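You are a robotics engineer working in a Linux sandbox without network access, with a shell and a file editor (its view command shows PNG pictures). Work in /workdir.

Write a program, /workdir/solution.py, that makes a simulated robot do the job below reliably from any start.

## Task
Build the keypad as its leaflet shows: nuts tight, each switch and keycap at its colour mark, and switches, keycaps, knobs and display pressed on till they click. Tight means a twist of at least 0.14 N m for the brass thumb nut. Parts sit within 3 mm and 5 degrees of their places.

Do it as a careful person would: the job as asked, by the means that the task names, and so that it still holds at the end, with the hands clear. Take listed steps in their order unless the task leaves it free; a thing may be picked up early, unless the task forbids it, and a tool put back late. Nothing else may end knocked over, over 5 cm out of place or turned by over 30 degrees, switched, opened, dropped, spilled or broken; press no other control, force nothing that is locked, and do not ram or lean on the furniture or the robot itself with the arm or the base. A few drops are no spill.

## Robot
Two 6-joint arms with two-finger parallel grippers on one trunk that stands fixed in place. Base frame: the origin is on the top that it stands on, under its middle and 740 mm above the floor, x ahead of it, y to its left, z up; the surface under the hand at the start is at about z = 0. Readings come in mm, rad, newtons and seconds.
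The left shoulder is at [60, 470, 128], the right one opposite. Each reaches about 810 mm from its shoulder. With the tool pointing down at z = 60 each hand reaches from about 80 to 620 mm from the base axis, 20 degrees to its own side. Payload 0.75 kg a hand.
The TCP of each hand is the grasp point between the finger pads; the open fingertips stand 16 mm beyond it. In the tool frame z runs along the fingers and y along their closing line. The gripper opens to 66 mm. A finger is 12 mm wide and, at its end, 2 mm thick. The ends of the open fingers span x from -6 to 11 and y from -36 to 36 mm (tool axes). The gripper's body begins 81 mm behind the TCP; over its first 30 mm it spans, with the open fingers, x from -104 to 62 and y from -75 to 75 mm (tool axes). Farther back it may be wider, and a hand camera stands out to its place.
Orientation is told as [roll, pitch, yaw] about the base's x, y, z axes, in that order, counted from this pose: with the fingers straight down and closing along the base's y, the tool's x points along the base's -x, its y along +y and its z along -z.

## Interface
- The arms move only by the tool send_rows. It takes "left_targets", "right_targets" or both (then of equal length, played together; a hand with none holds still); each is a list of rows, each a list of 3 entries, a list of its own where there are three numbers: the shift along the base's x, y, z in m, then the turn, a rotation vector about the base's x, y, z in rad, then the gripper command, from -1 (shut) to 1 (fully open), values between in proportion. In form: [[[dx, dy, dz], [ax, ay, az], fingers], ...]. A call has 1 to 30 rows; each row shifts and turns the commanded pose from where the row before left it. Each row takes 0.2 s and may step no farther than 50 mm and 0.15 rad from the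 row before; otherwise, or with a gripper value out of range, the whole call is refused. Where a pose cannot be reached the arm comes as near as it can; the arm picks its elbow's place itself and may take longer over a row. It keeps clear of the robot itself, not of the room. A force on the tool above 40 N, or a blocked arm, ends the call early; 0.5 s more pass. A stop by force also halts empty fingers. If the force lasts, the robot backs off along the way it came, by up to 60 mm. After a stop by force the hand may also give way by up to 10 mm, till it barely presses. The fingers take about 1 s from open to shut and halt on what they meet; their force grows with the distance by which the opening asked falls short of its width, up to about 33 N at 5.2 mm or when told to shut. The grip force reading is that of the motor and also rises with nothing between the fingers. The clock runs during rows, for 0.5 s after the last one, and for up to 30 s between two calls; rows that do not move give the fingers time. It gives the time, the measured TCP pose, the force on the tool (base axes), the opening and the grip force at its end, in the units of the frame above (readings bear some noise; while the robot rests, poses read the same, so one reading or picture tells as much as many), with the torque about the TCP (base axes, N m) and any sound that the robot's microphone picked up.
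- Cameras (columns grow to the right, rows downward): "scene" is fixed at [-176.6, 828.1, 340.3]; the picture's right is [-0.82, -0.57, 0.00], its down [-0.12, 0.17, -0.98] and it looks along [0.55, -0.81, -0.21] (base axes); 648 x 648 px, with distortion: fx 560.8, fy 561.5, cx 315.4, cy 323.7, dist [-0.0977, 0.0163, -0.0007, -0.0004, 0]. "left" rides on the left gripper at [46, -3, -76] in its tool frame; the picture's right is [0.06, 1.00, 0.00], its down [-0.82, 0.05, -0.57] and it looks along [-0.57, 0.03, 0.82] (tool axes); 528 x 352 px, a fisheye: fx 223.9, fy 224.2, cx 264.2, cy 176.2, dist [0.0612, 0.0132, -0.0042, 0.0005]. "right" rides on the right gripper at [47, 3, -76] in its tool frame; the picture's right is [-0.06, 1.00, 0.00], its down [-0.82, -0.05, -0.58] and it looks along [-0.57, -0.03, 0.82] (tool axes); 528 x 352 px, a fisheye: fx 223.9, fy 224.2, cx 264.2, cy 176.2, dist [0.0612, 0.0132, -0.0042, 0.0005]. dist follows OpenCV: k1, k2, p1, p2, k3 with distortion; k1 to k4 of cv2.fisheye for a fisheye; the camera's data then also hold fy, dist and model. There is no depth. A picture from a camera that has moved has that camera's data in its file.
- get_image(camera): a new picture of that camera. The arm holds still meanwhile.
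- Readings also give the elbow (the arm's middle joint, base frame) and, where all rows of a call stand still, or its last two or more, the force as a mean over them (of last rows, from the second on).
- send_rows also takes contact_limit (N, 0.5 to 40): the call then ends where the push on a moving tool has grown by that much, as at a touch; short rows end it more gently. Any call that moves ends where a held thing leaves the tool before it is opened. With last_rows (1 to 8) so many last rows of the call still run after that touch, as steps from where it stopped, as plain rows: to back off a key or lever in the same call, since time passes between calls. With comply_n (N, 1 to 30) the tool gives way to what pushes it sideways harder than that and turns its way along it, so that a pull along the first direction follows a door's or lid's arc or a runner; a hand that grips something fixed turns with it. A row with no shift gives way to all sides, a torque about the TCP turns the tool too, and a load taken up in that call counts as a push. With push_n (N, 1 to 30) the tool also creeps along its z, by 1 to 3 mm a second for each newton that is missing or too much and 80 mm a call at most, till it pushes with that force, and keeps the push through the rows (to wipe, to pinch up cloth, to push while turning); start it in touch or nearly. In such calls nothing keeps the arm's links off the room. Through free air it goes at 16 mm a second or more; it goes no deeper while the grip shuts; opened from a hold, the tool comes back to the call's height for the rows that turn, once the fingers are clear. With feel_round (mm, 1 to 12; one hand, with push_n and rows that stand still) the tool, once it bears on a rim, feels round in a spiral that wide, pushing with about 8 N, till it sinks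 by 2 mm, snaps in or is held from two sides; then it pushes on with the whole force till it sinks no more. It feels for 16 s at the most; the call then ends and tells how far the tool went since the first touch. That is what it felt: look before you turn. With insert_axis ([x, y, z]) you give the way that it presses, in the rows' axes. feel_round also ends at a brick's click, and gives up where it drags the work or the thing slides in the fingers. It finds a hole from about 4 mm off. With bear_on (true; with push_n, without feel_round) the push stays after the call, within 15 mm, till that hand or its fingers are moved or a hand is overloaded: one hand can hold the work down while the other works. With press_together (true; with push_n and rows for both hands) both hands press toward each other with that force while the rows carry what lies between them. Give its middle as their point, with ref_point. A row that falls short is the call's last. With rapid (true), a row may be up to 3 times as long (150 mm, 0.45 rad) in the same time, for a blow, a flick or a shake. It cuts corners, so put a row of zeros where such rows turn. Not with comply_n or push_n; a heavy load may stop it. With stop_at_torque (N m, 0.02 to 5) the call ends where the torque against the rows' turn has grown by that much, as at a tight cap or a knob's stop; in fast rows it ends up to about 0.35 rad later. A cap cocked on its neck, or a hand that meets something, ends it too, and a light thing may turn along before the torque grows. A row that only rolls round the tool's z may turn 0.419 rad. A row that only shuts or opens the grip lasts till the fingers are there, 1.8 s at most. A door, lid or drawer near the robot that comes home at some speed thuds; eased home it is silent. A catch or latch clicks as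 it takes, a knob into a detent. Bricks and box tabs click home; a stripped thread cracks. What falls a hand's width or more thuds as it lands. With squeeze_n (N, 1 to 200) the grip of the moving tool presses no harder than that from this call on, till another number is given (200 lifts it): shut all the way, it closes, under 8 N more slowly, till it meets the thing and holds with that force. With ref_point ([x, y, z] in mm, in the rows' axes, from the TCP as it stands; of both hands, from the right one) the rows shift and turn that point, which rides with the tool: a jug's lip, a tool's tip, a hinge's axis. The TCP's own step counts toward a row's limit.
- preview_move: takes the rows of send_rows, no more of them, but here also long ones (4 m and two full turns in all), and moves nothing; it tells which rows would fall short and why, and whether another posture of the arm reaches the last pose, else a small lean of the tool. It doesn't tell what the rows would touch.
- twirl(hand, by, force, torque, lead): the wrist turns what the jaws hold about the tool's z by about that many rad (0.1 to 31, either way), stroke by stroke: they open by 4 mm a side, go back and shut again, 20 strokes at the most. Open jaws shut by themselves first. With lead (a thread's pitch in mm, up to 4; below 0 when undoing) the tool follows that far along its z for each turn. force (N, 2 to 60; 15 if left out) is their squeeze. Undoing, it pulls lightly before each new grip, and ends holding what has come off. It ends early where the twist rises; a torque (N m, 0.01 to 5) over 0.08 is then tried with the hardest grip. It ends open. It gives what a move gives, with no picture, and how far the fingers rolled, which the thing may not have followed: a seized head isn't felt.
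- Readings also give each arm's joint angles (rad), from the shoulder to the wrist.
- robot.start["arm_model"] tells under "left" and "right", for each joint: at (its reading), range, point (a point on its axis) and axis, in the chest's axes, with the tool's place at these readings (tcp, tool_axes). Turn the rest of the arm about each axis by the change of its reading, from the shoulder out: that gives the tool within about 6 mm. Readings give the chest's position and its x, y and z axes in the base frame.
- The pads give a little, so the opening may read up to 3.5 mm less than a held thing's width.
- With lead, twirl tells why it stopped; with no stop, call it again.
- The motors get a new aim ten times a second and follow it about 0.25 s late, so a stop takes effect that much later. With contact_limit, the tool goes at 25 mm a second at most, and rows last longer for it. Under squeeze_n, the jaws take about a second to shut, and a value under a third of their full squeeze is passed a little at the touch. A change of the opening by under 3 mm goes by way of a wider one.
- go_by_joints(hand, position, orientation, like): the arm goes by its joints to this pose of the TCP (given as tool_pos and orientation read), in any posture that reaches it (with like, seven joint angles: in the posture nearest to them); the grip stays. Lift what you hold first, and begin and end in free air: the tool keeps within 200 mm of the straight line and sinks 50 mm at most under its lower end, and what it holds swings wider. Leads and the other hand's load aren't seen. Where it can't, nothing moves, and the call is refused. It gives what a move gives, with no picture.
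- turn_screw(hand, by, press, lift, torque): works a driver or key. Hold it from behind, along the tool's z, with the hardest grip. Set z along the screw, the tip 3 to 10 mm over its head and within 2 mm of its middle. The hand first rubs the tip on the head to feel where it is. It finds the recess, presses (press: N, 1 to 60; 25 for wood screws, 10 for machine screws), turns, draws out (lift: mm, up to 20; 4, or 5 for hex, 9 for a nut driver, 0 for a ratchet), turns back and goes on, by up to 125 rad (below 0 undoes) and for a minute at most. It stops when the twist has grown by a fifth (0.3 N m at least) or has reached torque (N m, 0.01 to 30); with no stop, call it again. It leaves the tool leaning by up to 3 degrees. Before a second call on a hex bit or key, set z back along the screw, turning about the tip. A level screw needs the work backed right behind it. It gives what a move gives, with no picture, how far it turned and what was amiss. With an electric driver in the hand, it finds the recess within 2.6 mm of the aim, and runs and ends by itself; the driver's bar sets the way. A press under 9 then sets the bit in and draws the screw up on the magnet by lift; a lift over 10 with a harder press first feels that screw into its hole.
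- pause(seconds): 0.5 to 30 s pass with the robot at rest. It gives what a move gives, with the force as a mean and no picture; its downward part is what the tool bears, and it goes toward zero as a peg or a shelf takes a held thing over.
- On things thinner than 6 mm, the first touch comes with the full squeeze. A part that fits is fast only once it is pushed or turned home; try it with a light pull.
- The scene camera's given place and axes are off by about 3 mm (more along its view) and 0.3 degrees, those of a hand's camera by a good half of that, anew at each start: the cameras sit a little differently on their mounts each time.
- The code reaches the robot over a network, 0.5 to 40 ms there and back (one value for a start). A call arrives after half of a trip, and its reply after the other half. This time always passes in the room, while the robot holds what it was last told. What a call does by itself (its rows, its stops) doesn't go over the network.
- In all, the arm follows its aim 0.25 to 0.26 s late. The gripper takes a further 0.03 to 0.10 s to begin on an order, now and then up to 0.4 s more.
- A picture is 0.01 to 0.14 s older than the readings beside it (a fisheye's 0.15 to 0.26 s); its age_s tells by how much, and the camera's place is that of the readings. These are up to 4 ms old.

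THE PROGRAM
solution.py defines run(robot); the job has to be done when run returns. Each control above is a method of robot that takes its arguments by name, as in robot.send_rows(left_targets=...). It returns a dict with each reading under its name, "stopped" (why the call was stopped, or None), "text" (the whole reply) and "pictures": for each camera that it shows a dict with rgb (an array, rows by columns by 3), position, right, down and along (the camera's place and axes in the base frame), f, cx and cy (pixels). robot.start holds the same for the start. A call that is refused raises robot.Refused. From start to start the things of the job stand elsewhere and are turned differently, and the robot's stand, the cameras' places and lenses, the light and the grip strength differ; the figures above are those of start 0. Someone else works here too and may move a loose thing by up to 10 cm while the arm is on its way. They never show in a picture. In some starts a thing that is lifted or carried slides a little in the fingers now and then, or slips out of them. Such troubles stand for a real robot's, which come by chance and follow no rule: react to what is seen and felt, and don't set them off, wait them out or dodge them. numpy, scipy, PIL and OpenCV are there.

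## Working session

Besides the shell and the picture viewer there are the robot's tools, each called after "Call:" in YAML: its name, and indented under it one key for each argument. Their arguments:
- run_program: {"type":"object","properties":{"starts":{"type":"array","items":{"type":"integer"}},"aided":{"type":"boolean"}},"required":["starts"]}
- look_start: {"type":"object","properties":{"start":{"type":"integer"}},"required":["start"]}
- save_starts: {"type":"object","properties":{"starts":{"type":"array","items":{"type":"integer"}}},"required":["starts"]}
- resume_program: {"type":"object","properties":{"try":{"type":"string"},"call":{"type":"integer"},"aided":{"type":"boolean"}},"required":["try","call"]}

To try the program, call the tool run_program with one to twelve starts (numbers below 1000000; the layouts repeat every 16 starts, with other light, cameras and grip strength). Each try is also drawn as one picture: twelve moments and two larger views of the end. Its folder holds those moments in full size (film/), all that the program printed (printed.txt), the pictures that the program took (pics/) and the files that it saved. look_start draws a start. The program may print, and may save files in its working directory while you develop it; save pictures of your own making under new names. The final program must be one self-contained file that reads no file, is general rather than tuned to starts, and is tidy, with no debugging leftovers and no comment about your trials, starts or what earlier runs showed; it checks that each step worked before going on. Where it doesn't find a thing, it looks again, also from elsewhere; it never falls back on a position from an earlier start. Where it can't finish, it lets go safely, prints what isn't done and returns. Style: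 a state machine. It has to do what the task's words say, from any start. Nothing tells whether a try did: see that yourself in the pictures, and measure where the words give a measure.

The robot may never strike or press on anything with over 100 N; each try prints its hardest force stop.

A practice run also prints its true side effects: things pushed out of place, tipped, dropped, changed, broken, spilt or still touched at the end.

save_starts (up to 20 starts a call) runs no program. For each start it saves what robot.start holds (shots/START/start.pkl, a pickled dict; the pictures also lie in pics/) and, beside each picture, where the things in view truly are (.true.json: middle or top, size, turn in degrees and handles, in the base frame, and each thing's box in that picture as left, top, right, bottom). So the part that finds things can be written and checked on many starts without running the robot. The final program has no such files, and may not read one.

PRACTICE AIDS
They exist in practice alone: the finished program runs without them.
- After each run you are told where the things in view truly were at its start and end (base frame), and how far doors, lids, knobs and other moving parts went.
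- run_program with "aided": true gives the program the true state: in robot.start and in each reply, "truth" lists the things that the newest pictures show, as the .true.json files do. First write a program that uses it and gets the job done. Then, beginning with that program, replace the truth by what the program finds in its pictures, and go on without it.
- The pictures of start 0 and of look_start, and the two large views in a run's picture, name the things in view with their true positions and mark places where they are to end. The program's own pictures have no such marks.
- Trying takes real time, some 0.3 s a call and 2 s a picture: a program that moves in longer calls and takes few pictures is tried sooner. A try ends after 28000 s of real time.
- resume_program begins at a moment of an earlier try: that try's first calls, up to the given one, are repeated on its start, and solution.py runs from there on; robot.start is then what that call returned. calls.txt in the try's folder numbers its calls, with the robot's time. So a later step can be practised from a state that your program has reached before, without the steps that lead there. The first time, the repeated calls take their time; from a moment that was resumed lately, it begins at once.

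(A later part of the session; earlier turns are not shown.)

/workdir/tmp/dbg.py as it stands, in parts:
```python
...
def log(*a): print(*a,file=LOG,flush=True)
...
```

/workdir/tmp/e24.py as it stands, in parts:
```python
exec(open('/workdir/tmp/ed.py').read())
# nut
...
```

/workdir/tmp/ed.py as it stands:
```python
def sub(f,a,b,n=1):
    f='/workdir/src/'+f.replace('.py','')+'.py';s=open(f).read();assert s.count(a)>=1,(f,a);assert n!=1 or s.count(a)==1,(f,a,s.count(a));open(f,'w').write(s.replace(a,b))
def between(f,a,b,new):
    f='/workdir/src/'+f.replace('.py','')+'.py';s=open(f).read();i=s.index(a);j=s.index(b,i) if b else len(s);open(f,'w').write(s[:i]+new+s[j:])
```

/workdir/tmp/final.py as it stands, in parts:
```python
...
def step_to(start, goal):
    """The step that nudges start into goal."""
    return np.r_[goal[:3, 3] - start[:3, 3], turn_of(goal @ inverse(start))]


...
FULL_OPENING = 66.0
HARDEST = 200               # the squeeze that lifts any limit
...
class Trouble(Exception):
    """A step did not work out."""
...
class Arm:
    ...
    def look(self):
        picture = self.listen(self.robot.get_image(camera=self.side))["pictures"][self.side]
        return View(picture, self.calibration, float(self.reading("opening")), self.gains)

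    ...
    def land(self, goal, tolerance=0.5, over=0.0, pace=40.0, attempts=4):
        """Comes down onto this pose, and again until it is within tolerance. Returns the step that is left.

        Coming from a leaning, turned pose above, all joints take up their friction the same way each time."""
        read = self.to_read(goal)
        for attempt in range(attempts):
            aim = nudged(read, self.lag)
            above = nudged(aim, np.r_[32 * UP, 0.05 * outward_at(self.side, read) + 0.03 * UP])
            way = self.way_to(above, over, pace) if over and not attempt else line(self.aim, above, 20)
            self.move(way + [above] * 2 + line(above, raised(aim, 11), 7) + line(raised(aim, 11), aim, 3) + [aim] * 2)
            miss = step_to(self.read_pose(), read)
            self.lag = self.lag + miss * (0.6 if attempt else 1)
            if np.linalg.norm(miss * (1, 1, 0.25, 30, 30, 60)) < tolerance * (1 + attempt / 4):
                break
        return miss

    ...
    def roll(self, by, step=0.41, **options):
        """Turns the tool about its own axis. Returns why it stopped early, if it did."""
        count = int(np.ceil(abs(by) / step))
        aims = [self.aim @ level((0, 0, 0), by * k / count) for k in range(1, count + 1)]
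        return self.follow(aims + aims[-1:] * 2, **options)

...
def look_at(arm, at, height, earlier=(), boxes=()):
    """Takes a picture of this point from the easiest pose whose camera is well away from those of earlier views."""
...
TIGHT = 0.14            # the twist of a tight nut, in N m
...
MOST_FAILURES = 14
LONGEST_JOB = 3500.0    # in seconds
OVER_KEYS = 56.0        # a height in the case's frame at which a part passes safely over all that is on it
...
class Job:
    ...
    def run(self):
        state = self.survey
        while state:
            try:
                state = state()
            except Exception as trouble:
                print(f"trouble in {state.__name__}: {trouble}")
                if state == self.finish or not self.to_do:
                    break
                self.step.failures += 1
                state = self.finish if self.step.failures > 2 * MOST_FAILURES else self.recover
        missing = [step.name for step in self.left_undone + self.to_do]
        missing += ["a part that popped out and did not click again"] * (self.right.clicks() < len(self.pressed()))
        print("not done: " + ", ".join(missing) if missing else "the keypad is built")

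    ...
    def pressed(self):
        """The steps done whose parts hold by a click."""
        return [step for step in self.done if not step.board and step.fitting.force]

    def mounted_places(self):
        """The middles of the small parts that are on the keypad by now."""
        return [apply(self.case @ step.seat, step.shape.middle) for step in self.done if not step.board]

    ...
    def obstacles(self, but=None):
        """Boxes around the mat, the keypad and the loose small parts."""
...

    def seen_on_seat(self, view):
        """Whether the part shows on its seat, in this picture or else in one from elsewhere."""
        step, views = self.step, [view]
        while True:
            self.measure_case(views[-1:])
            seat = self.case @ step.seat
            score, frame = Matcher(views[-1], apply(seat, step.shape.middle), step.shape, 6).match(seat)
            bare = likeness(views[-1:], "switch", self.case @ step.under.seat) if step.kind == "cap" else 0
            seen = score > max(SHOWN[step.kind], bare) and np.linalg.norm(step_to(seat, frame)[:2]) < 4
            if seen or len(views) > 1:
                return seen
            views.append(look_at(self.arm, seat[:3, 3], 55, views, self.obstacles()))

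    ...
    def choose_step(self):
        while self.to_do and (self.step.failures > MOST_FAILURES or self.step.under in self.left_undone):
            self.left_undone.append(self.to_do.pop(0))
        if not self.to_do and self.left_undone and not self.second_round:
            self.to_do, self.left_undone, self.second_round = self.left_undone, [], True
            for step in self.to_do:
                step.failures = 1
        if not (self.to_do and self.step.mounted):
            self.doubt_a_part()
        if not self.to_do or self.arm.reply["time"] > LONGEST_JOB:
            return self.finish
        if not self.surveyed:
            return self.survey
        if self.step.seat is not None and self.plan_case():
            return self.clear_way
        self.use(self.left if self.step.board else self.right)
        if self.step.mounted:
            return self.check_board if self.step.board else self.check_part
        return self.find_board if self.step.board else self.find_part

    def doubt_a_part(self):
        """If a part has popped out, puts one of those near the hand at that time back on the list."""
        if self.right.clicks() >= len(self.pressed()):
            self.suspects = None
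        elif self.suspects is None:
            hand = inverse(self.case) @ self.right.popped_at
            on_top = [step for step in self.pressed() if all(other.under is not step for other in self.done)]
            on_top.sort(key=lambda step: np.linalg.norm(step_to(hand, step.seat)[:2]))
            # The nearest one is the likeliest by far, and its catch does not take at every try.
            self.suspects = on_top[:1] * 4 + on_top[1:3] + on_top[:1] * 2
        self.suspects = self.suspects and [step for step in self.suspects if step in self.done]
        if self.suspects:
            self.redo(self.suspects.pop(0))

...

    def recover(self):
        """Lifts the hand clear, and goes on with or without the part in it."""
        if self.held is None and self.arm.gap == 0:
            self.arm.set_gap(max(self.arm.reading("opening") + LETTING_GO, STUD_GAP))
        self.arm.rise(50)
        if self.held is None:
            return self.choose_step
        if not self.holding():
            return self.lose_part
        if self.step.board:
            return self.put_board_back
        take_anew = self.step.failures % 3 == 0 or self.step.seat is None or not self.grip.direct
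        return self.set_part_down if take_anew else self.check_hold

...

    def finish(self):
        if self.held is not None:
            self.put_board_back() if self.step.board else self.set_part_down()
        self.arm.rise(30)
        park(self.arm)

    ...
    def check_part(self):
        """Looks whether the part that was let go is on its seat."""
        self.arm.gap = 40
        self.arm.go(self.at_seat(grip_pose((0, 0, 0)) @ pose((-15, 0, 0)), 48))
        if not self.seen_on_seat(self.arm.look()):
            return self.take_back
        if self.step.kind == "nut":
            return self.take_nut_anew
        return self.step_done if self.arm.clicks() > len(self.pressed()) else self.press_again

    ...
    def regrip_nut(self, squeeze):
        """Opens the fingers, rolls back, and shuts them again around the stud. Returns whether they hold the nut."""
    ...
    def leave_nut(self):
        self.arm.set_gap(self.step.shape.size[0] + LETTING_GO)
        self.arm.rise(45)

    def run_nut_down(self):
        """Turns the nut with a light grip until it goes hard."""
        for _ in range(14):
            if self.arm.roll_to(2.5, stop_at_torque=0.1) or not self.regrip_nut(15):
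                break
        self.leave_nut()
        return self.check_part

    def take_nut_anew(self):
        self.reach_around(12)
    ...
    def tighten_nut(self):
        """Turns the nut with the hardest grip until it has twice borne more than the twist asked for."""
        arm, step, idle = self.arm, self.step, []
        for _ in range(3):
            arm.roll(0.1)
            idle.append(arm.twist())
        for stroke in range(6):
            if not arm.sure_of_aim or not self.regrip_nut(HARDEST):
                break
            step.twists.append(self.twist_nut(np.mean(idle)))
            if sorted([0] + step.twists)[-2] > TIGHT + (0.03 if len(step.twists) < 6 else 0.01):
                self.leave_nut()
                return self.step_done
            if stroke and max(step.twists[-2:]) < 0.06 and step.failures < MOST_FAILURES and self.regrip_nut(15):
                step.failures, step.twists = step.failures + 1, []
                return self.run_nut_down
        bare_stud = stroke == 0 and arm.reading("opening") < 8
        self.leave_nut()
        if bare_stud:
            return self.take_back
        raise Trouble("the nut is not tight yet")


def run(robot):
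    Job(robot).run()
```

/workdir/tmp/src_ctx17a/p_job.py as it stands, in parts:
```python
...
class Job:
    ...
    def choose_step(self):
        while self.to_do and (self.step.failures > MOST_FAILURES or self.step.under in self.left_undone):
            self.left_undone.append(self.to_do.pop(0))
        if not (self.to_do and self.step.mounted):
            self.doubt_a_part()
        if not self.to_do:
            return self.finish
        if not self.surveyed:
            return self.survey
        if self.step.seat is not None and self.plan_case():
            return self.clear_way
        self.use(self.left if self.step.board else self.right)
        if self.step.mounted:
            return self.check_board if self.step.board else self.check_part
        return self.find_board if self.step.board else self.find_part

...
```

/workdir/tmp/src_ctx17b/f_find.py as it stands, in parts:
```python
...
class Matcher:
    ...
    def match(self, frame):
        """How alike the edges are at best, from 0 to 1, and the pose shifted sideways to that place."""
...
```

```bash
cd /workdir; for s in 2 4; do echo == $s; tail -50 runs/024_start$s/log.txt | cut -c1-170; done; grep -n "stop_at_torque" -B6 -A8 runs/024_start2/solution.py | tail -50
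```

```text
== 2
case [290.84 -15.7    8.25] [ -0.1    0.07 -31.81] 0.6928020565552699
look ('nut', 'brass', 0) [ 385.86 -222.52    8.  ] [0. 0. 0.]
pre [ 385.87 -222.03    7.49] [0. 0. 0.]
#269 shut t=480.0 true [ 384.91 -221.21   25.52] aim-read [  0.45   1.3    4.11   7.49 -11.07   1.26] F [-0.5 -0.3  4.2] op 18.9 32.7 
held [-0.03  1.26 -0.56] [-0.85  1.2  -0.01] in tool [-1.1  -0.13 18.6 ] [ 179.36   -1.06 -145.7 ]
case [290.31 -15.52  10.27] [ -0.08   0.11 -31.68] 0.8888888888888888
#274 hover t=489.1 true [346.13 -67.3   55.64] aim-read [-1.88  2.49  6.36  7.57 -7.54 -1.87] F [0.3 1.  1.1] op 18.9 32.8 
case [290.22 -15.38  10.49] [ -0.07   0.16 -31.72] 0.912568306010929 part [ 0.21 -0.47  4.84] [ 0.11 -0.12  0.07]
   down #279 j6 1.49 at [ 0.3 -0.3 -2.2] Fz 9.3 T 0.01 op 18.9 
  #321 send_rows {'stop_at_torque': 0.1} | stopped in row 9 (right hand): the torque grew by the amount asked; the commanded pose is now the measured one
   end 8 #321 j6 1.05 at [-1.1 -2.5 -6.3] Fz 0.4 T -0.03 op 18.4 row 9 (right hand): the torque grew by 
     case [295.0, -16.0] -33.0 nut -5.0 26.0
   regrip 0.76 #332 j6 -1.06 at [-0.1 -1.  -6.8] Fz 1.3 T 0.01 op 18.3 
   tq -0.10 #333 j6 -1.64 at [ 0.2 -0.6 -6.6] Fz 2.7 T -0.04 op 18.3 
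     case [295.0, -16.0] -33.0 nut 28.0 26.0
   regrip 0.78 #345 j6 -1.06 at [-1.5  0.9 -5.8] Fz 5.2 T 0.05 op 18.7 
   tq 0.15 #346 j6 -0.47 at [-0.9  0.7 -6. ] Fz 2.1 T 0.11 op 18.0 
     case [294.0, -17.0] -33.0 nut 4.0 26.0
   regrip 0.79 #358 j6 -1.06 at [-1.5 -0.5 -6.6] Fz 1.7 T 0.1 op 18.0 
   tq 0.20 #359 j6 -0.47 at [-0.9 -0.2 -6.8] Fz 4.8 T 0.18 op 18.1 
     case [294.0, -17.0] -33.0 nut -28.0 26.0
   regrip 0.80 #369 j6 -1.06 at [-1.5  0.3 -6.6] Fz 4.5 T 0.04 op 18.2 
  #370 send_rows {'stop_at_torque': 0.25} | stopped in row 3 (right hand): the torque grew by the amount asked; the commanded pose is now the measured one
   tq 0.25 #370 j6 -1.02 at [-0.9  0.2 -6.7] Fz 0.8 T -0.06 op 18.2 row 3 (right hand): the torque grew by 
     case [294.0, -17.0] -33.0 nut -29.0 26.0
   regrip 0.79 #380 j6 -1.06 at [-1.1  0.4 -4.8] Fz 3.6 T 0.09 op 18.2 
  #381 send_rows {'stop_at_torque': 0.15} | stopped in row 3 (right hand): the torque grew by the amount asked; the commanded pose is now the measured one
   tq -0.15 #381 j6 -1.14 at [-0.7  0.1 -4.8] Fz 0.9 T 0.17 op 17.8 row 3 (right hand): the torque grew by 
     case [294.0, -17.0] -33.0 nut -29.0 26.0
   regrip 0.79 #391 j6 -1.06 at [-1.3  0.9 -4.6] Fz 4.6 T 0.08 op 18.1 
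   tq 0.30 #392 j6 -0.48 at [ 1.2 -3.7 -4.7] Fz 5.4 T 0.27 op 18.0 
     case [294.0, -17.0] -33.0 nut -30.0 26.0
   regrip 0.79 #401 j6 -1.07 at [-0.8  0.2 -5.6] Fz 4.5 T 0.07 op 18.1 
   tq 0.40 #402 j6 -0.48 at [ 1.5 -5.  -5.7] Fz 7.3 T 0.36 op 17.3 
     case [294.0, -17.0] -33.0 nut -30.0 26.0
   regrip 0.78 #412 j6 -1.06 at [-1.   0.6 -5.9] Fz 4.9 T 0.04 op 18.1 
   tq 0.60 #413 j6 -0.47 at [ 1.1 -4.  -6.4] Fz 8.9 T 0.09 op 17.2 
     case [295.0, -16.0] -33.0 nut -31.0 26.0
   regrip 0.78 #423 j6 -1.06 at [-1.2  0.4 -5.2] Fz 3.0 T 0.03 op 17.9 
  #424 send_rows {'stop_at_torque': 0.2} | stopped in row 3 (right hand): the torque grew by the amount asked; the commanded pose is now the measured one
   tq -0.20 #424 j6 -1.14 at [-1.5  0.3 -5.2] Fz 0.3 T 0.13 op 18.2 row 3 (right hand): the torque grew by 
     case [295.0, -16.0] -33.0 nut -30.0 26.0
   regrip 0.78 #433 j6 -1.06 at [-0.9  0.2 -4.8] Fz 5.1 T 0.05 op 18.0 
  #434 send_rows {'stop_at_torque': 0.3} | stopped in row 4 (right hand): the torque grew by the amount asked; the commanded pose is now the measured one
   tq -0.30 #434 j6 -1.20 at [-0.9 -0.  -4.9] Fz 2.3 T 0.04 op 18.5 row 4 (right hand): the torque grew by 
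     case [295.0, -16.0] -33.0 nut -30.0 26.0
search 3428.8638 [291.6  -18.39   8.  ] [  0.   0. -32.]
[290.03 -16.58   7.9 ] [  0.28   0.11 -32.76]
[290.12 -16.37   7.79] [ -0.33   0.1  -32.63]
case [290.02 -16.4    7.89] [  0.04   0.05 -32.65] 0.8792207792207792
== 4
     case [300.0, -11.0] -28.0 nut -69.0 26.0
search 2923.7463 [301.03 -15.49   8.  ] [  0.   0. -28.]
[302.55 -15.62   9.88] [  0.25   0.27 -29.3 ]
[303.15 -15.89   9.96] [ -0.64   0.07 -28.83]
case [302.79 -15.55   9.76] [  0.23   0.14 -29.05] 0.8623376623376623
look ('nut', 'brass', 0) [ 377.47 -230.04    8.  ] [0. 0. 0.]
pre [ 377.51 -230.01    7.42] [0. 0. 0.]
#283 shut t=486.4 true [ 375.3  -226.83   25.72] aim-read [  3.64  -0.6    2.08   4.69 -10.4   -9.42] F [-0.3  2.1  6.1] op 18.8 33.3 
held [-1.98  3.15  0.07] [-1.01  1.18 -0.  ] in tool [-0.14 -0.15 18.23] [ 178.97   -1.26 -145.09]
case [302.72 -15.47  12.39] [  0.18   0.1  -28.96] 0.8465909090909091
#289 hover t=498.5 true [361.74 -65.14  58.06] aim-read [ 1.06  2.    6.15 13.54 -8.25 -0.11] F [0.6 0.4 0.2] op 18.0 32.9 
case [302.48 -15.29  12.48] [  0.15   0.1  -28.88] 0.8603351955307262 part [0.16 0.13 5.34] [ 0.03 -0.14 -0.08]
   down #294 j6 1.48 at [ 0.3 -0.  -2.8] Fz 8.2 T 0.01 op 18.0 
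  #311 send_rows {'stop_at_torque': 0.1} | stopped in row 12 (right hand): the torque grew by the amount asked; the commanded pose is now the measured one
   end 3 #311 j6 1.79 at [-6.1 -0.3 -7.3] Fz 2.1 T -0.09 op 17.3 row 12 (right hand): the torque grew by
     case [300.0, -11.0] -29.0 nut 165.0 29.0
   regrip 0.77 #321 j6 -0.92 at [-0.6 -0.5 -5. ] Fz 3.6 T -0.01 op 18.5 
   tq -0.10 #322 j6 -1.51 at [-0.6 -0.5 -4.9] Fz 2.4 T -0.09 op 18.5 
     case [300.0, -11.0] -29.0 nut 200.0 29.0
   regrip 0.78 #333 j6 -0.93 at [-0.  -1.  -5.2] Fz 4.0 T 0.03 op 18.6 
   tq 0.15 #334 j6 -0.33 at [-0.3 -1.1 -5.3] Fz 5.3 T 0.08 op 18.5 
     case [300.0, -11.0] -29.0 nut 166.0 29.0
   regrip 0.80 #344 j6 -0.92 at [-1.   0.1 -4.7] Fz 5.7 T 0.0 op 18.4 
   tq 0.20 #345 j6 -0.33 at [-0.6  0.4 -4.8] Fz 5.6 T 0.06 op 18.4 
     case [300.0, -11.0] -29.0 nut 133.0 29.0
   regrip 0.79 #354 j6 -0.92 at [-0.5 -1.  -5.1] Fz 5.4 T 0.0 op 18.1 
   tq 0.25 #355 j6 -0.32 at [-0.6 -1.  -5.2] Fz 5.8 T 0.07 op 18.0 
     case [300.0, -11.0] -29.0 nut 101.0 29.0
   regrip 0.80 #368 j6 -0.92 at [-0.6 -0.5 -6.2] Fz 3.7 T 0.02 op 17.9 
   tq -0.15 #369 j6 -1.51 at [-0.9 -0.8 -6.1] Fz 3.8 T -0.07 op 17.9 
     case [300.0, -11.0] -29.0 nut 135.0 29.0
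   regrip 0.80 #381 j6 -0.92 at [-0.7 -0.5 -5.8] Fz 3.4 T 0.01 op 18.2 
   tq 0.30 #382 j6 -0.33 at [-0.6 -0.4 -5.9] Fz 3.9 T 0.05 op 18.2 
     case [300.0, -11.0] -29.0 nut 102.0 29.0
   regrip 0.78 #393 j6 -0.92 at [-1.2 -0.6 -6. ] Fz 3.1 T 0.0 op 18.3 
   tq 0.40 #394 j6 -0.33 at [-0.7 -0.4 -6. ] Fz 3.6 T 0.07 op 18.3 
     case [300.0, -11.0] -29.0 nut 69.0 29.0
   regrip 0.78 #405 j6 -0.93 at [-1.2 -0.3 -5.6] Fz 4.9 T -0.02 op 17.9 
   tq 0.60 #406 j6 -0.33 at [-0.7 -0.2 -5.7] Fz 4.5 T 0.05 op 17.9 
     case [300.0, -11.0] -29.0 nut 33.0 29.0
   regrip 0.77 #419 j6 -0.92 at [-1.1 -0.6 -5.6] Fz 4.3 T 0.06 op 18.5 
   tq -0.20 #420 j6 -1.51 at [-1.5 -1.1 -5.4] Fz 4.2 T -0.05 op 18.5 
     case [300.0, -11.0] -29.0 nut 64.0 29.0
   regrip 0.78 #429 j6 -0.93 at [-0.5 -0.7 -5.3] Fz 3.6 T 0.03 op 17.9 
   tq -0.30 #430 j6 -1.52 at [-0.6 -0.6 -5.3] Fz 1.8 T -0.07 op 17.9 
     case [300.0, -11.0] -29.0 nut 99.0 29.0
search 2414.1807 [303.21 -15.99   8.  ] [  0.   0. -28.]
[302.27 -14.91  10.4 ] [  0.36   0.27 -29.76]
[303.   -15.58  11.1 ] [ -0.37   0.09 -29.6 ]
case [302.39 -14.98  10.43] [  0.37   0.19 -29.68] 0.8984168865435356
21-        if not holding(): R.gap=40;continue
22-        F,site,held=hover(R,part,held,F,pose((x,STUD_Y,STUD_TOP)))
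23-        R.feel_down(10);where('down');home=R.read_pose()[:3,3]-(0,0,2.5);ok=False
24-        for i in range(12):
25-            R.set_gap(0,squeeze_n=15)
26-            if not holding(): break
27:            by=2.5-j6(R,R.aim);s=roll(R,by,rest=1,stop_at_torque=.1)
28-            if s: ok=True;break
29-            R.set_gap(28);R.shift(np.clip(.4*(home-R.read_pose()[:3,3]),-2,2));roll(R,-4.7)
30-        where('end %d'%i);tn()
31-        if ok:
32-            dx=3.5 if x<0 else 0
33-            for tq,step in ((-.1,.05),(.15,.05),(.2,.05),(.25,.05),(-.15,.05),(.3,.1),(.4,.1),(.6,.2),(-.2,.05),(-.3,.05)):
34-                regrip(dx)
35-                if not holding(): break
36:                roll(R,.6*np.sign(tq),step,stop_at_torque=abs(tq));where('tq %.2f'%tq);tn()
37-        R.set_gap(30);R.shift((0,0,60));R.take_command()
38-        F=exp_stack(R,F)
```

```bash
cd /workdir; grep -n -E "pop|POP" runs/035_start174/log.txt | cut -c1-140; python3 - <<'E'
import re,glob,numpy as np
for d in sorted(glob.glob('runs/035_start*')):
    L=open(d+'/log.txt').read().splitlines()
    st=None;z=[];name=''
    worst=[]
    for l in L:
        if re.match(r'^[a-z_]+ .* #\d+ t=',l): st=l.split()[0];name=' '.join(l.split()[1:3])
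        m=re.match(r'\s+land (\d) \[(.*)\]',l)
        if m and st=='align_part':
            v=[float(x) for x in m.group(2).split()];z.append(v[2])
            if v[2]>3.5: worst.append('%s:%s:%.1f'%(name,m.group(1),v[2]))
    z=np.array(z);print(d[-3:],len(z),'sd %.1f max %.1f min %.1f'%(z.std(),z.max(),z.min()),worst)
E
```

```text
832:  #1265 send_rows  | heard: pop
900:  #1353 send_rows  | heard: pop
913:  #1383 send_rows  | heard: pop
972:  #1467 send_rows  | heard: pop
1073:  #1625 send_rows  | heard: pop
160 66 sd 1.5 max 3.3 min -4.9 []
161 41 sd 1.0 max 2.3 min -3.6 []
162 47 sd 1.7 max 4.3 min -5.5 ['grey knob:0:4.3']
163 37 sd 1.7 max 3.1 min -5.5 []
165 32 sd 1.4 max 1.8 min -4.3 []
166 63 sd 1.9 max 4.9 min -4.6 ['red switch:4:3.9', 'grey knob:1:4.9']
169 74 sd 2.7 max 6.2 min -9.9 ['brass nut:1:4.6', 'red switch:1:5.0', 'blue switch:1:6.2', 'green switch:2:3.7', 'yellow switch:3:5.2', 'yellow switch:4:5.2']
170 51 sd 1.2 max 2.3 min -5.7 []
171 40 sd 2.5 max 5.6 min -4.1 ['brass nut:0:4.5', 'brown switch:0:5.1', 'brown cap:0:5.6', 'grey knob:2:3.6']
173 70 sd 2.6 max 6.7 min -6.5 ['blue switch:0:4.9', 'green switch:0:3.9', 'grey knob:2:6.7']
174 71 sd 3.5 max 6.4 min -11.3 ['brass nut:0:5.0', 'brass nut:1:4.5', 'red switch:1:6.4', 'yellow switch:0:5.3', 'blue cap:3:6.4', 'blue cap:4:4.6', 'green cap:0:4.3', 'yellow cap:0:3.9']
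175 65 sd 2.7 max 5.0 min -8.0 ['brass nut:2:5.0', 'white switch:3:4.7', 'purple display:4:3.7', 'purple display:1:3.7', 'grey knob:0:4.3']
```

```bash
cd /workdir; for r in 820,845 888,918 960,978 1060,1080; do sed -n ${r}p runs/035_start174/log.txt | cut -c1-170; echo ...; done
```

```text
  pre #1250 [ 302.7 -249.2    8. ] [ 0.   0.  -0.4] 1.00
    land 0 [ 0.3  0.2 -0.3  0.1 -0.   0.1]
  shut 16.3 off [-0.85  0.21 -0.61 -0.   -0.   -0.  ]
check_hold blue cap #1255 t=2739 cpu=409 wall=3316
  hold #1257 loose [-0.4  0.   1.8  0.   0.4  0.1] 0.77 taken [0.4 0.1 0. ] 0.74 at [ 3.   0.1 19.1]
    gain 0.04
align_part blue cap #1257 t=2743 cpu=409 wall=3320
  case #1259 [328.   14.5   7.6] [ -0.1  -0.  148. ] by [ 0.4 -0.3  0.2] 0.74 0.73 [122  37] [159  46] newest 0.75
  case #1261 [328.1  14.3   7.8] [ -0.2   0.1 148.1] by [-0.2  0.2  0.1] 0.75 0.60 [273  63] [361 100] newest 0.80
    land 0 [-0.4  0.4  0.4 -0.2  0.1  0.2]
    land 1 [-0.7 -0.1 -3.7 -0.4  0.  -0.1]
    land 2 [-0.6 -0.7 -5.8 -0.4  0.2  0.1]
  #1265 send_rows  | heard: pop
    land 3 [ 1.1  0.7  6.4  0.4 -0.2 -0.3]
    land 4 [ 1.4  0.6  4.6  0.4 -0.3 -0. ]
  hover miss [ 1.3  0.6  4.6  0.4 -0.3 -0. ]
    land 0 [-1.1 -0.4 -5.2 -0.4  0.3  0.1]
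    land 1 [ 1.1 -0.3 -3.  -0.1  0.  -0.3]
    land 2 [ 0.4  0.6  1.1 -0.1 -0.1  0.2]
  hover miss [ 0.4  0.6  1.1 -0.  -0.1  0.2]
press_part blue cap #1269 t=2776 cpu=409 wall=3352
  #1273 send_rows  | heard: snap
  #1277 send_rows  | heard: snap
    press lightly 12.2 1.9/-1 3.6/1 5.0/1 7.4/2 7.5/6 7.6/6 7.8/9 8.6/6
  pressed [1, 1] [ 0.3 -0.1  2.2]
DONE blue cap failures 0
...
align_part green cap #1332 t=2894 cpu=416 wall=3466
  case #1334 [327.8  13.9   7.4] [ -0.1   0.1 147.6] by [ 0.   0.4 -0.5] 0.69 0.40 [123  21] [174  47] newest 0.69
  case #1336 [328.   14.2   7.8] [ -0.2   0.1 148. ] by [ 0.  -0.4  0.4] 0.69 0.51 [224  49] [318  92] newest 0.71
    land 0 [-0.6  1.6  4.3  0.6 -0.3  0.3]
    land 1 [-0.1 -0.9 -0.3 -0.1 -0.  -0.3]
    land 2 [ 1.7 -1.3 -1.3 -0.2  0.1  0.2]
    land 3 [-0.2 -0.3 -1.  -0.3 -0.1 -0.3]
  hover miss [-0.1 -0.4 -1.  -0.3 -0.1 -0.3]
press_part green cap #1340 t=2915 cpu=417 wall=3487
  #1351 send_rows  | heard: snap
    press lightly 14.3 0.8/0 3.7/0 7.2/2 9.4/2 9.5/2 9.4/3 9.6/6 9.6/7 9.7/8 9.8/9 10.8/8
  pressed [1] [ 0.1 -0.4  2.1]
  #1353 send_rows  | heard: pop
DONE green cap failures 0
  awkward 0.23 goal None None
check_part green cap #1355 t=2933 cpu=417 wall=3511
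  case #1357 [328.   14.    7.7] [ -0.1   0.  147.8] by [-0.2  0.2 -0.2] 0.63 0.47 [144  35] [222  69] newest 0.63
  on seat 1.00 [0.6 0.5] green
press_again green cap #1357 t=2934 cpu=417 wall=3514
    land 0 [ 0.2  1.1  1.1  0.1  0.  -0.2]
    land 1 [-0.9 -0.  -3.4 -0.3  0.2  0.3]
    land 2 [-0.3  0.4 -3.5 -0.2  0.  -0.1]
  regrip 16.5 -1
    press lightly 0.0 0.3/3 1.7/7 1.7/8 1.7/8 1.7/10 1.8/12 1.7/8 1.8/15 1.8/15 1.8/16 1.8/17
  pressed again -1
  #1383 send_rows  | heard: pop
  #1386 send_rows  | heard: snap, snap
  reseated 0.4 [-1, 1, 1] 16.7 0
DONE green cap failures 0
  awkward 0.24 goal None None
find_part yellow cap #1390 t=2985 cpu=418 wall=3573
...
  grip cost 0.00 direct True gap 32.4 [ 302.8 -226.    27.7] [0.  0.  0.2]
  pre #1453 [ 298.8 -225.9    8. ] [0.  0.  0.2] 1.11
    land 0 [ 0.3 -0.2  0.9 -0.1  0.1 -0. ]
  pre #1455 [ 299.1 -225.7    8. ] [0.  0.  0.1] 0.98
    land 0 [-0.8  0.2  0.3 -0.2  0.1 -0.1]
    land 1 [ 0.   0.4  0.   0.2 -0.   0.1]
  shut 16.2 off [-0.41  0.39 -1.81 -0.01 -0.   -0.  ]
check_hold yellow cap #1462 t=3161 cpu=454 wall=3779
  hold #1464 loose [-0.6  0.   1.6 -0.  -1.3  0.1] 0.72 taken [0.2 0.1 0. ] 0.69 at [ 3.3  0.1 17.9]
    gain 0.01
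align_part yellow cap #1464 t=3167 cpu=454 wall=3792
  case #1466 [327.6  13.4   7.3] [ -0.1   0.1 148.1] by [ 0.   0.6 -0.4] 0.68 0.43 [100  16] [141  32] newest 0.68
  #1467 send_rows  | heard: pop
  case #1468 [327.6  13.7   7.9] [ -0.2   0.1 148.2] by [ 0.1 -0.2  0.6] 0.73 0.43 [209  36] [282  78] newest 0.72
    land 0 [-1.6  0.3  3.9  0.2 -0.1  0.2]
    land 1 [ 0.8  0.3 -1.1 -0.1  0.1  0.2]
    land 2 [-0.9 -0.6 -6.3 -0.4  0.3  0.2]
    land 3 [-1.   0.4 -3.3 -0.3  0.2 -0.1]
    land 4 [ 1.3  0.  -0.3  0.1  0.1  0.2]
...
  hold #1607 loose [-0.5 -0.   1.8  0.  -1.6  0. ] 0.75 taken [0.4 0.  0. ] 0.72 at [ 3.6  0.  18.7]
    gain 0.05
align_part yellow cap #1607 t=3482 cpu=503 wall=4235
  case #1609 [326.3  12.1   7.4] [ -0.    0.1 149. ] by [ 0.   1.4 -0.4] 0.81 0.43 [118  16] [141  32] newest 0.82
  case #1611 [326.5  12.4   7.8] [ -0.2   0.1 149.2] by [ 0.  -0.3  0.4] 0.79 0.50 [231  41] [287  77] newest 0.77
    land 0 [-1.2  0.1  0.4  0.3 -0.1 -0.2]
    land 1 [0.5 0.9 0.9 0.2 0.  0.2]
    land 2 [ 0.2  0.6 -1.2 -0.   0.   0.1]
  hover miss [ 0.2  0.6 -1.2 -0.   0.   0.1]
press_part yellow cap #1614 t=3500 cpu=503 wall=4258
  #1624 send_rows  | heard: snap
    press lightly 14.5 1.2/-1 1.2/-1 2.7/-0 5.1/-0 8.2/-2 9.5/3 9.5/4 9.6/4 9.7/5 10.7/6
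  pressed [1] [ 0.  -0.2  2.4]
  #1625 send_rows  | heard: pop
DONE yellow cap failures 5
finish yellow cap #1628 t=3516 cpu=503 wall=4284
not done: yellow cap, purple display, grey knob, grey knob
END t=3527
...
```

```bash
cd /workdir; cat > tmp/e25.py <<'E'
exec(open('/workdir/tmp/ed.py').read())
sub('p_job','LONGEST_JOB = 3500.0','LONGEST_JOB = 5000.0')
sub('m_arm','''            self.lag = self.lag + miss * (0.6 if attempt else 1)
''','''            change = miss * (0.6 if attempt else 1)
            if self.lag.any():      # the joints may stick early, and aiming much deeper for that would overshoot
                change[2] = max(change[2], -1.5)
            self.lag = self.lag + change
''')
sub('p_job','''                if state == self.finish or not self.to_do:
                    break
                self.step.failures += 1
                state = self.finish if self.step.failures > 2 * MOST_FAILURES else self.recover
''','''                state = None if state == self.finish else self.count_failure
''')
sub('p_job','''    def recover(self):
''','''    def count_failure(self):
        if not self.to_do:
            return self.finish
        self.step.failures += 1
        return self.finish if self.step.failures > 2 * MOST_FAILURES else self.recover

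    def recover(self):
''')
sub('p_job','''    def mounted_places(self):
''','''    def topmost(self, steps):
        """Those of these steps whose parts have nothing on them."""
        return [step for step in steps if not step.board and all(other.under is not step for other in self.done)]

    def mounted_places(self):
''')
sub('p_job','''            on_top = [step for step in self.pressed() if all(other.under is not step for other in self.done)]
            on_top.sort(key=lambda step: np.linalg.norm(step_to(hand, step.seat)[:2]))
''','''            on_top = sorted(self.topmost(self.pressed()), key=lambda step: np.linalg.norm(step_to(hand, step.seat)[:2]))
''')
sub('p_job','''    def seen_on_seat(self, view):
        """Whether the part shows on its seat, in this picture or else in one from elsewhere."""
        step, views = self.step, [view]
''','''    def seen_on_seat(self, step, view):
        """Whether the part shows on its seat, in this picture or else in one from elsewhere."""
        views = [view]
''')
sub('p_job','if not self.seen_on_seat(self.arm.look()):','if not self.seen_on_seat(self.step, self.arm.look()):')
sub('p_job','''        if not self.to_do or self.arm.reply["time"] > LONGEST_JOB:
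            return self.finish
''','''        if not self.to_do:
            return self.review
        if self.arm.reply["time"] > LONGEST_JOB:
            return self.finish
''')
sub('p_job','''    def finish(self):
''','''    def review(self):
        """Takes a last look at each topmost part, and tells of any that does not show on its seat."""
        self.arm.gap = FULL_OPENING
        for step in sorted(self.topmost(self.done), key=lambda step: step.seat[0, 3]):
            with suppress(Trouble):
                view = look_at(self.arm, (self.case @ step.seat)[:3, 3], 55, (), self.obstacles())
                if not self.seen_on_seat(step, view):
                    print(f"the {step.name} could not be made out on its seat")
        return self.finish

    def finish(self):
''')
sub('p_job','''0.01):
                self.leave_nut()
                return self.step_done
''','''0.01):
                return self.prove_nut
''')
sub('p_job','''        raise Trouble("the nut is not tight yet")
''','''        raise Trouble("the nut is not tight yet")

    def prove_nut(self):
        """Readings of the twist are noisy, so a steady stroke has to end at the twist asked for as well."""
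        arm, step = self.arm, self.step
        stopped = arm.sure_of_aim and self.regrip_nut(HARDEST) and arm.roll(2.1, 0.15, stop_at_torque=TIGHT + 0.01)
        self.leave_nut()
        if not stopped and step.failures < 5:
            raise Trouble("the nut did not stop the stroke")
        print(f"the {step.name} has borne {max(step.twists):.2f} N m")
        return self.step_done
''')
E
python3 tmp/e25.py; python3 tmp/build.py /workdir/tmp/final.py; cat tmp/mock.py | head -150
```

```text
unused local colour in align_views
unused local usable in align_views
unused local trial_cameras in along
unused local trial_points in along
unused local trial in misses
unused local spreads in locate
unused local seed in locate
unused local roll in locate
unused local group in __init__
unused local ring in clear_views
unused local shape in patches_of
unused local shape in likeness
unused local fingers in rows
unused local camera in look_at
unused local lift in move_case
unused local taken_for in find_part
unused local seat in at_seat
unused globals ['FINGER_CUTS']
unused methods [] unused attributes []
unknown attributes ['SPREADS']
2707 lines; over 125: [524, 644, 1030, 1214, 1695, 1715, 1735, 1841, 2136]
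# smoke test of the state machine with a kinematic fake robot; perception runs but its results are overridden
import os,sys;D='/tmp/mock_start'+(sys.argv[1:]+['1'])[0];os.makedirs(D,exist_ok=True);os.chdir(D)
import sys;exec(open('/workdir/tmp/wrap_a.py' if len(sys.argv)>2 else '/workdir/tmp/harness.py').read())
import random;random.seed(int(sys.argv[1]) if len(sys.argv)>1 else 0)
REC=[pickle.load(open(f,'rb')) for f in sorted(glob.glob('/workdir/runs/027_start13/rec/*.pkl'))[:28]]
class Fake:
    class Refused(Exception): pass
    def __init__(s):
        s.p={'left':hand_down((395,471,212)),'right':hand_down((327,-300,220))};s.g={'left':66,'right':66};s.t=0;s.k=0;s.f=0;s.start=s.rep()
    def rep(s,text='',stopped=None):
        r=dict(time=s.t,text=text,stopped=stopped)
        for h,P in s.p.items():
            r.update({h+'_tool_pos':P[:3,3],h+'_orientation':Rotation.from_matrix((P@hand_down((0,0,0)))[:3,:3]).as_euler('xyz'),h+'_opening':s.g[h],h+'_finger_force':0,h+'_contact_force':[0,0,s.f],h+'_torque':[0,0,random.choice([0,.05,.3])],h+'_joint angles':[0]*7})
        return r
    def send_rows(s,left_targets=None,right_targets=None,**k):
        h='left' if left_targets else 'right';R=left_targets or right_targets;assert len(R)<=30;stopped=None;text=''
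        for d,a,g in R:
            assert np.linalg.norm(d)<=.0501,d;assert np.linalg.norm(a)<=.42,a
            s.p[h]=nudged(s.p[h],np.r_[np.array(d)*1000,a]);s.g[h]=(g+1)*33;s.t+=.2
        s.t+=.5;st=J.robot.tag.split()[0] if J.robot.tag else ''
        if s.g[h]==0 and J.to_do: s.g[h]=4.2 if st=='move_case' else 19 if 'nut' in J.robot.tag else (J.grip.width-1 if J.step.board else J.step.shape.size[0 if J.step.kind=='display' else 1]-1) if J.grip else 0
        if st.startswith("press") and random.random()<.1: text="heard: snap"
        if st.startswith("align") and random.random()<.02: text="heard: pop"
        if k.get('stop_at_torque') and random.random()<.3 or k.get('feel_round'): stopped='x'
        if J.held is not None and random.random()<.04: stopped='the held thing left the tool';s.g[h]=0
        return s.rep(text,stopped)
    def go_by_joints(s,hand,position,orientation,like):
        P=hand_down(position);P[:3,:3]=Rotation.from_euler('xyz',orientation).as_matrix()@P[:3,:3];s.p[hand]=P;return s.rep()
    def preview_move(s,**k): return dict(text='every row is in reach')
    def get_image(s,camera):
        if s.k<28: p=REC[s.k]['pic']
        else:
            C=s.p[camera]@MOUNTS[camera];p=dict(REC[20]['pic'],position=C[:3,3],right=C[:3,0],down=C[:3,1],along=C[:3,2])
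        s.k+=1;return dict(text='',pictures={camera:p})
def _look(a):
    v=View(a.listen(a.robot.get_image(camera=a.side))['pictures'][a.side],a.calibration,66.,a.gains);v.n=a.robot.n;return v
Arm.look=_look
F=Fake();J=None
def late(): return F.k>28
_fo=follow_outlines
def follow_outlines(v,b,f,sp,r=(3,)):
    if not late(): return _fo(v,b,f,sp,r)
    _fo(v,b,f,sp,(2,));return f,np.array([.9,.9 if random.random()>.1 else .1])
_sb=search_board
search_board=lambda v,b,fl,reg: _sb(v,b,fl,reg) if not late() else (1,J.boards.get(b,J.case))
_fs=fit_shape
def fit_shape(p,part,f,sp,m=(1,),prior=None):
    if not late(): return _fs(p,part,f,sp,m)
    _fs(p,part,f,sp,(0,));return f
_m=Matcher.match
Matcher.match=lambda s,f:_m(s,f) if not late() else (.9 if random.random()>.1 else .2,f)
_insp=Sighting.inspect
def insp(s,look,part,m):
    old=s.fits;_insp(s,look,part,m);s.take({part:(.9,old[part][1] if part in old else level(np.r_[s.at[:2],8]))})
Sighting.inspect=insp
_fd=Arm.feel_down
Arm.feel_down=lambda s,d,ease=1:_fd(s,d*.55) or True
_st=find_strays;CALLS=[0]
def find_strays(*a):
    CALLS[0]+=1;return _st(*a) if CALLS[0]<2 else []
_find=find_sightings
find_sightings=lambda v,fp,reg:_find(v,fp,reg) if not late() else [Sighting(np.array([300,-200,14.]),.5,{J.step.part:(.9,level((300,-200,8)))})]
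J=Job(Spy(F));keep=('red',)
if len(sys.argv)>2: experiment(J);J.to_do=[s for s in J.to_do if s.board or s.part[1] in ('white','yellow')];CAP=1500
else: J.to_do=[s for s in J.to_do if s.board or s.kind in('nut','knob','display') or s.part[1] in keep]
J.run();log('END',F.t)
```

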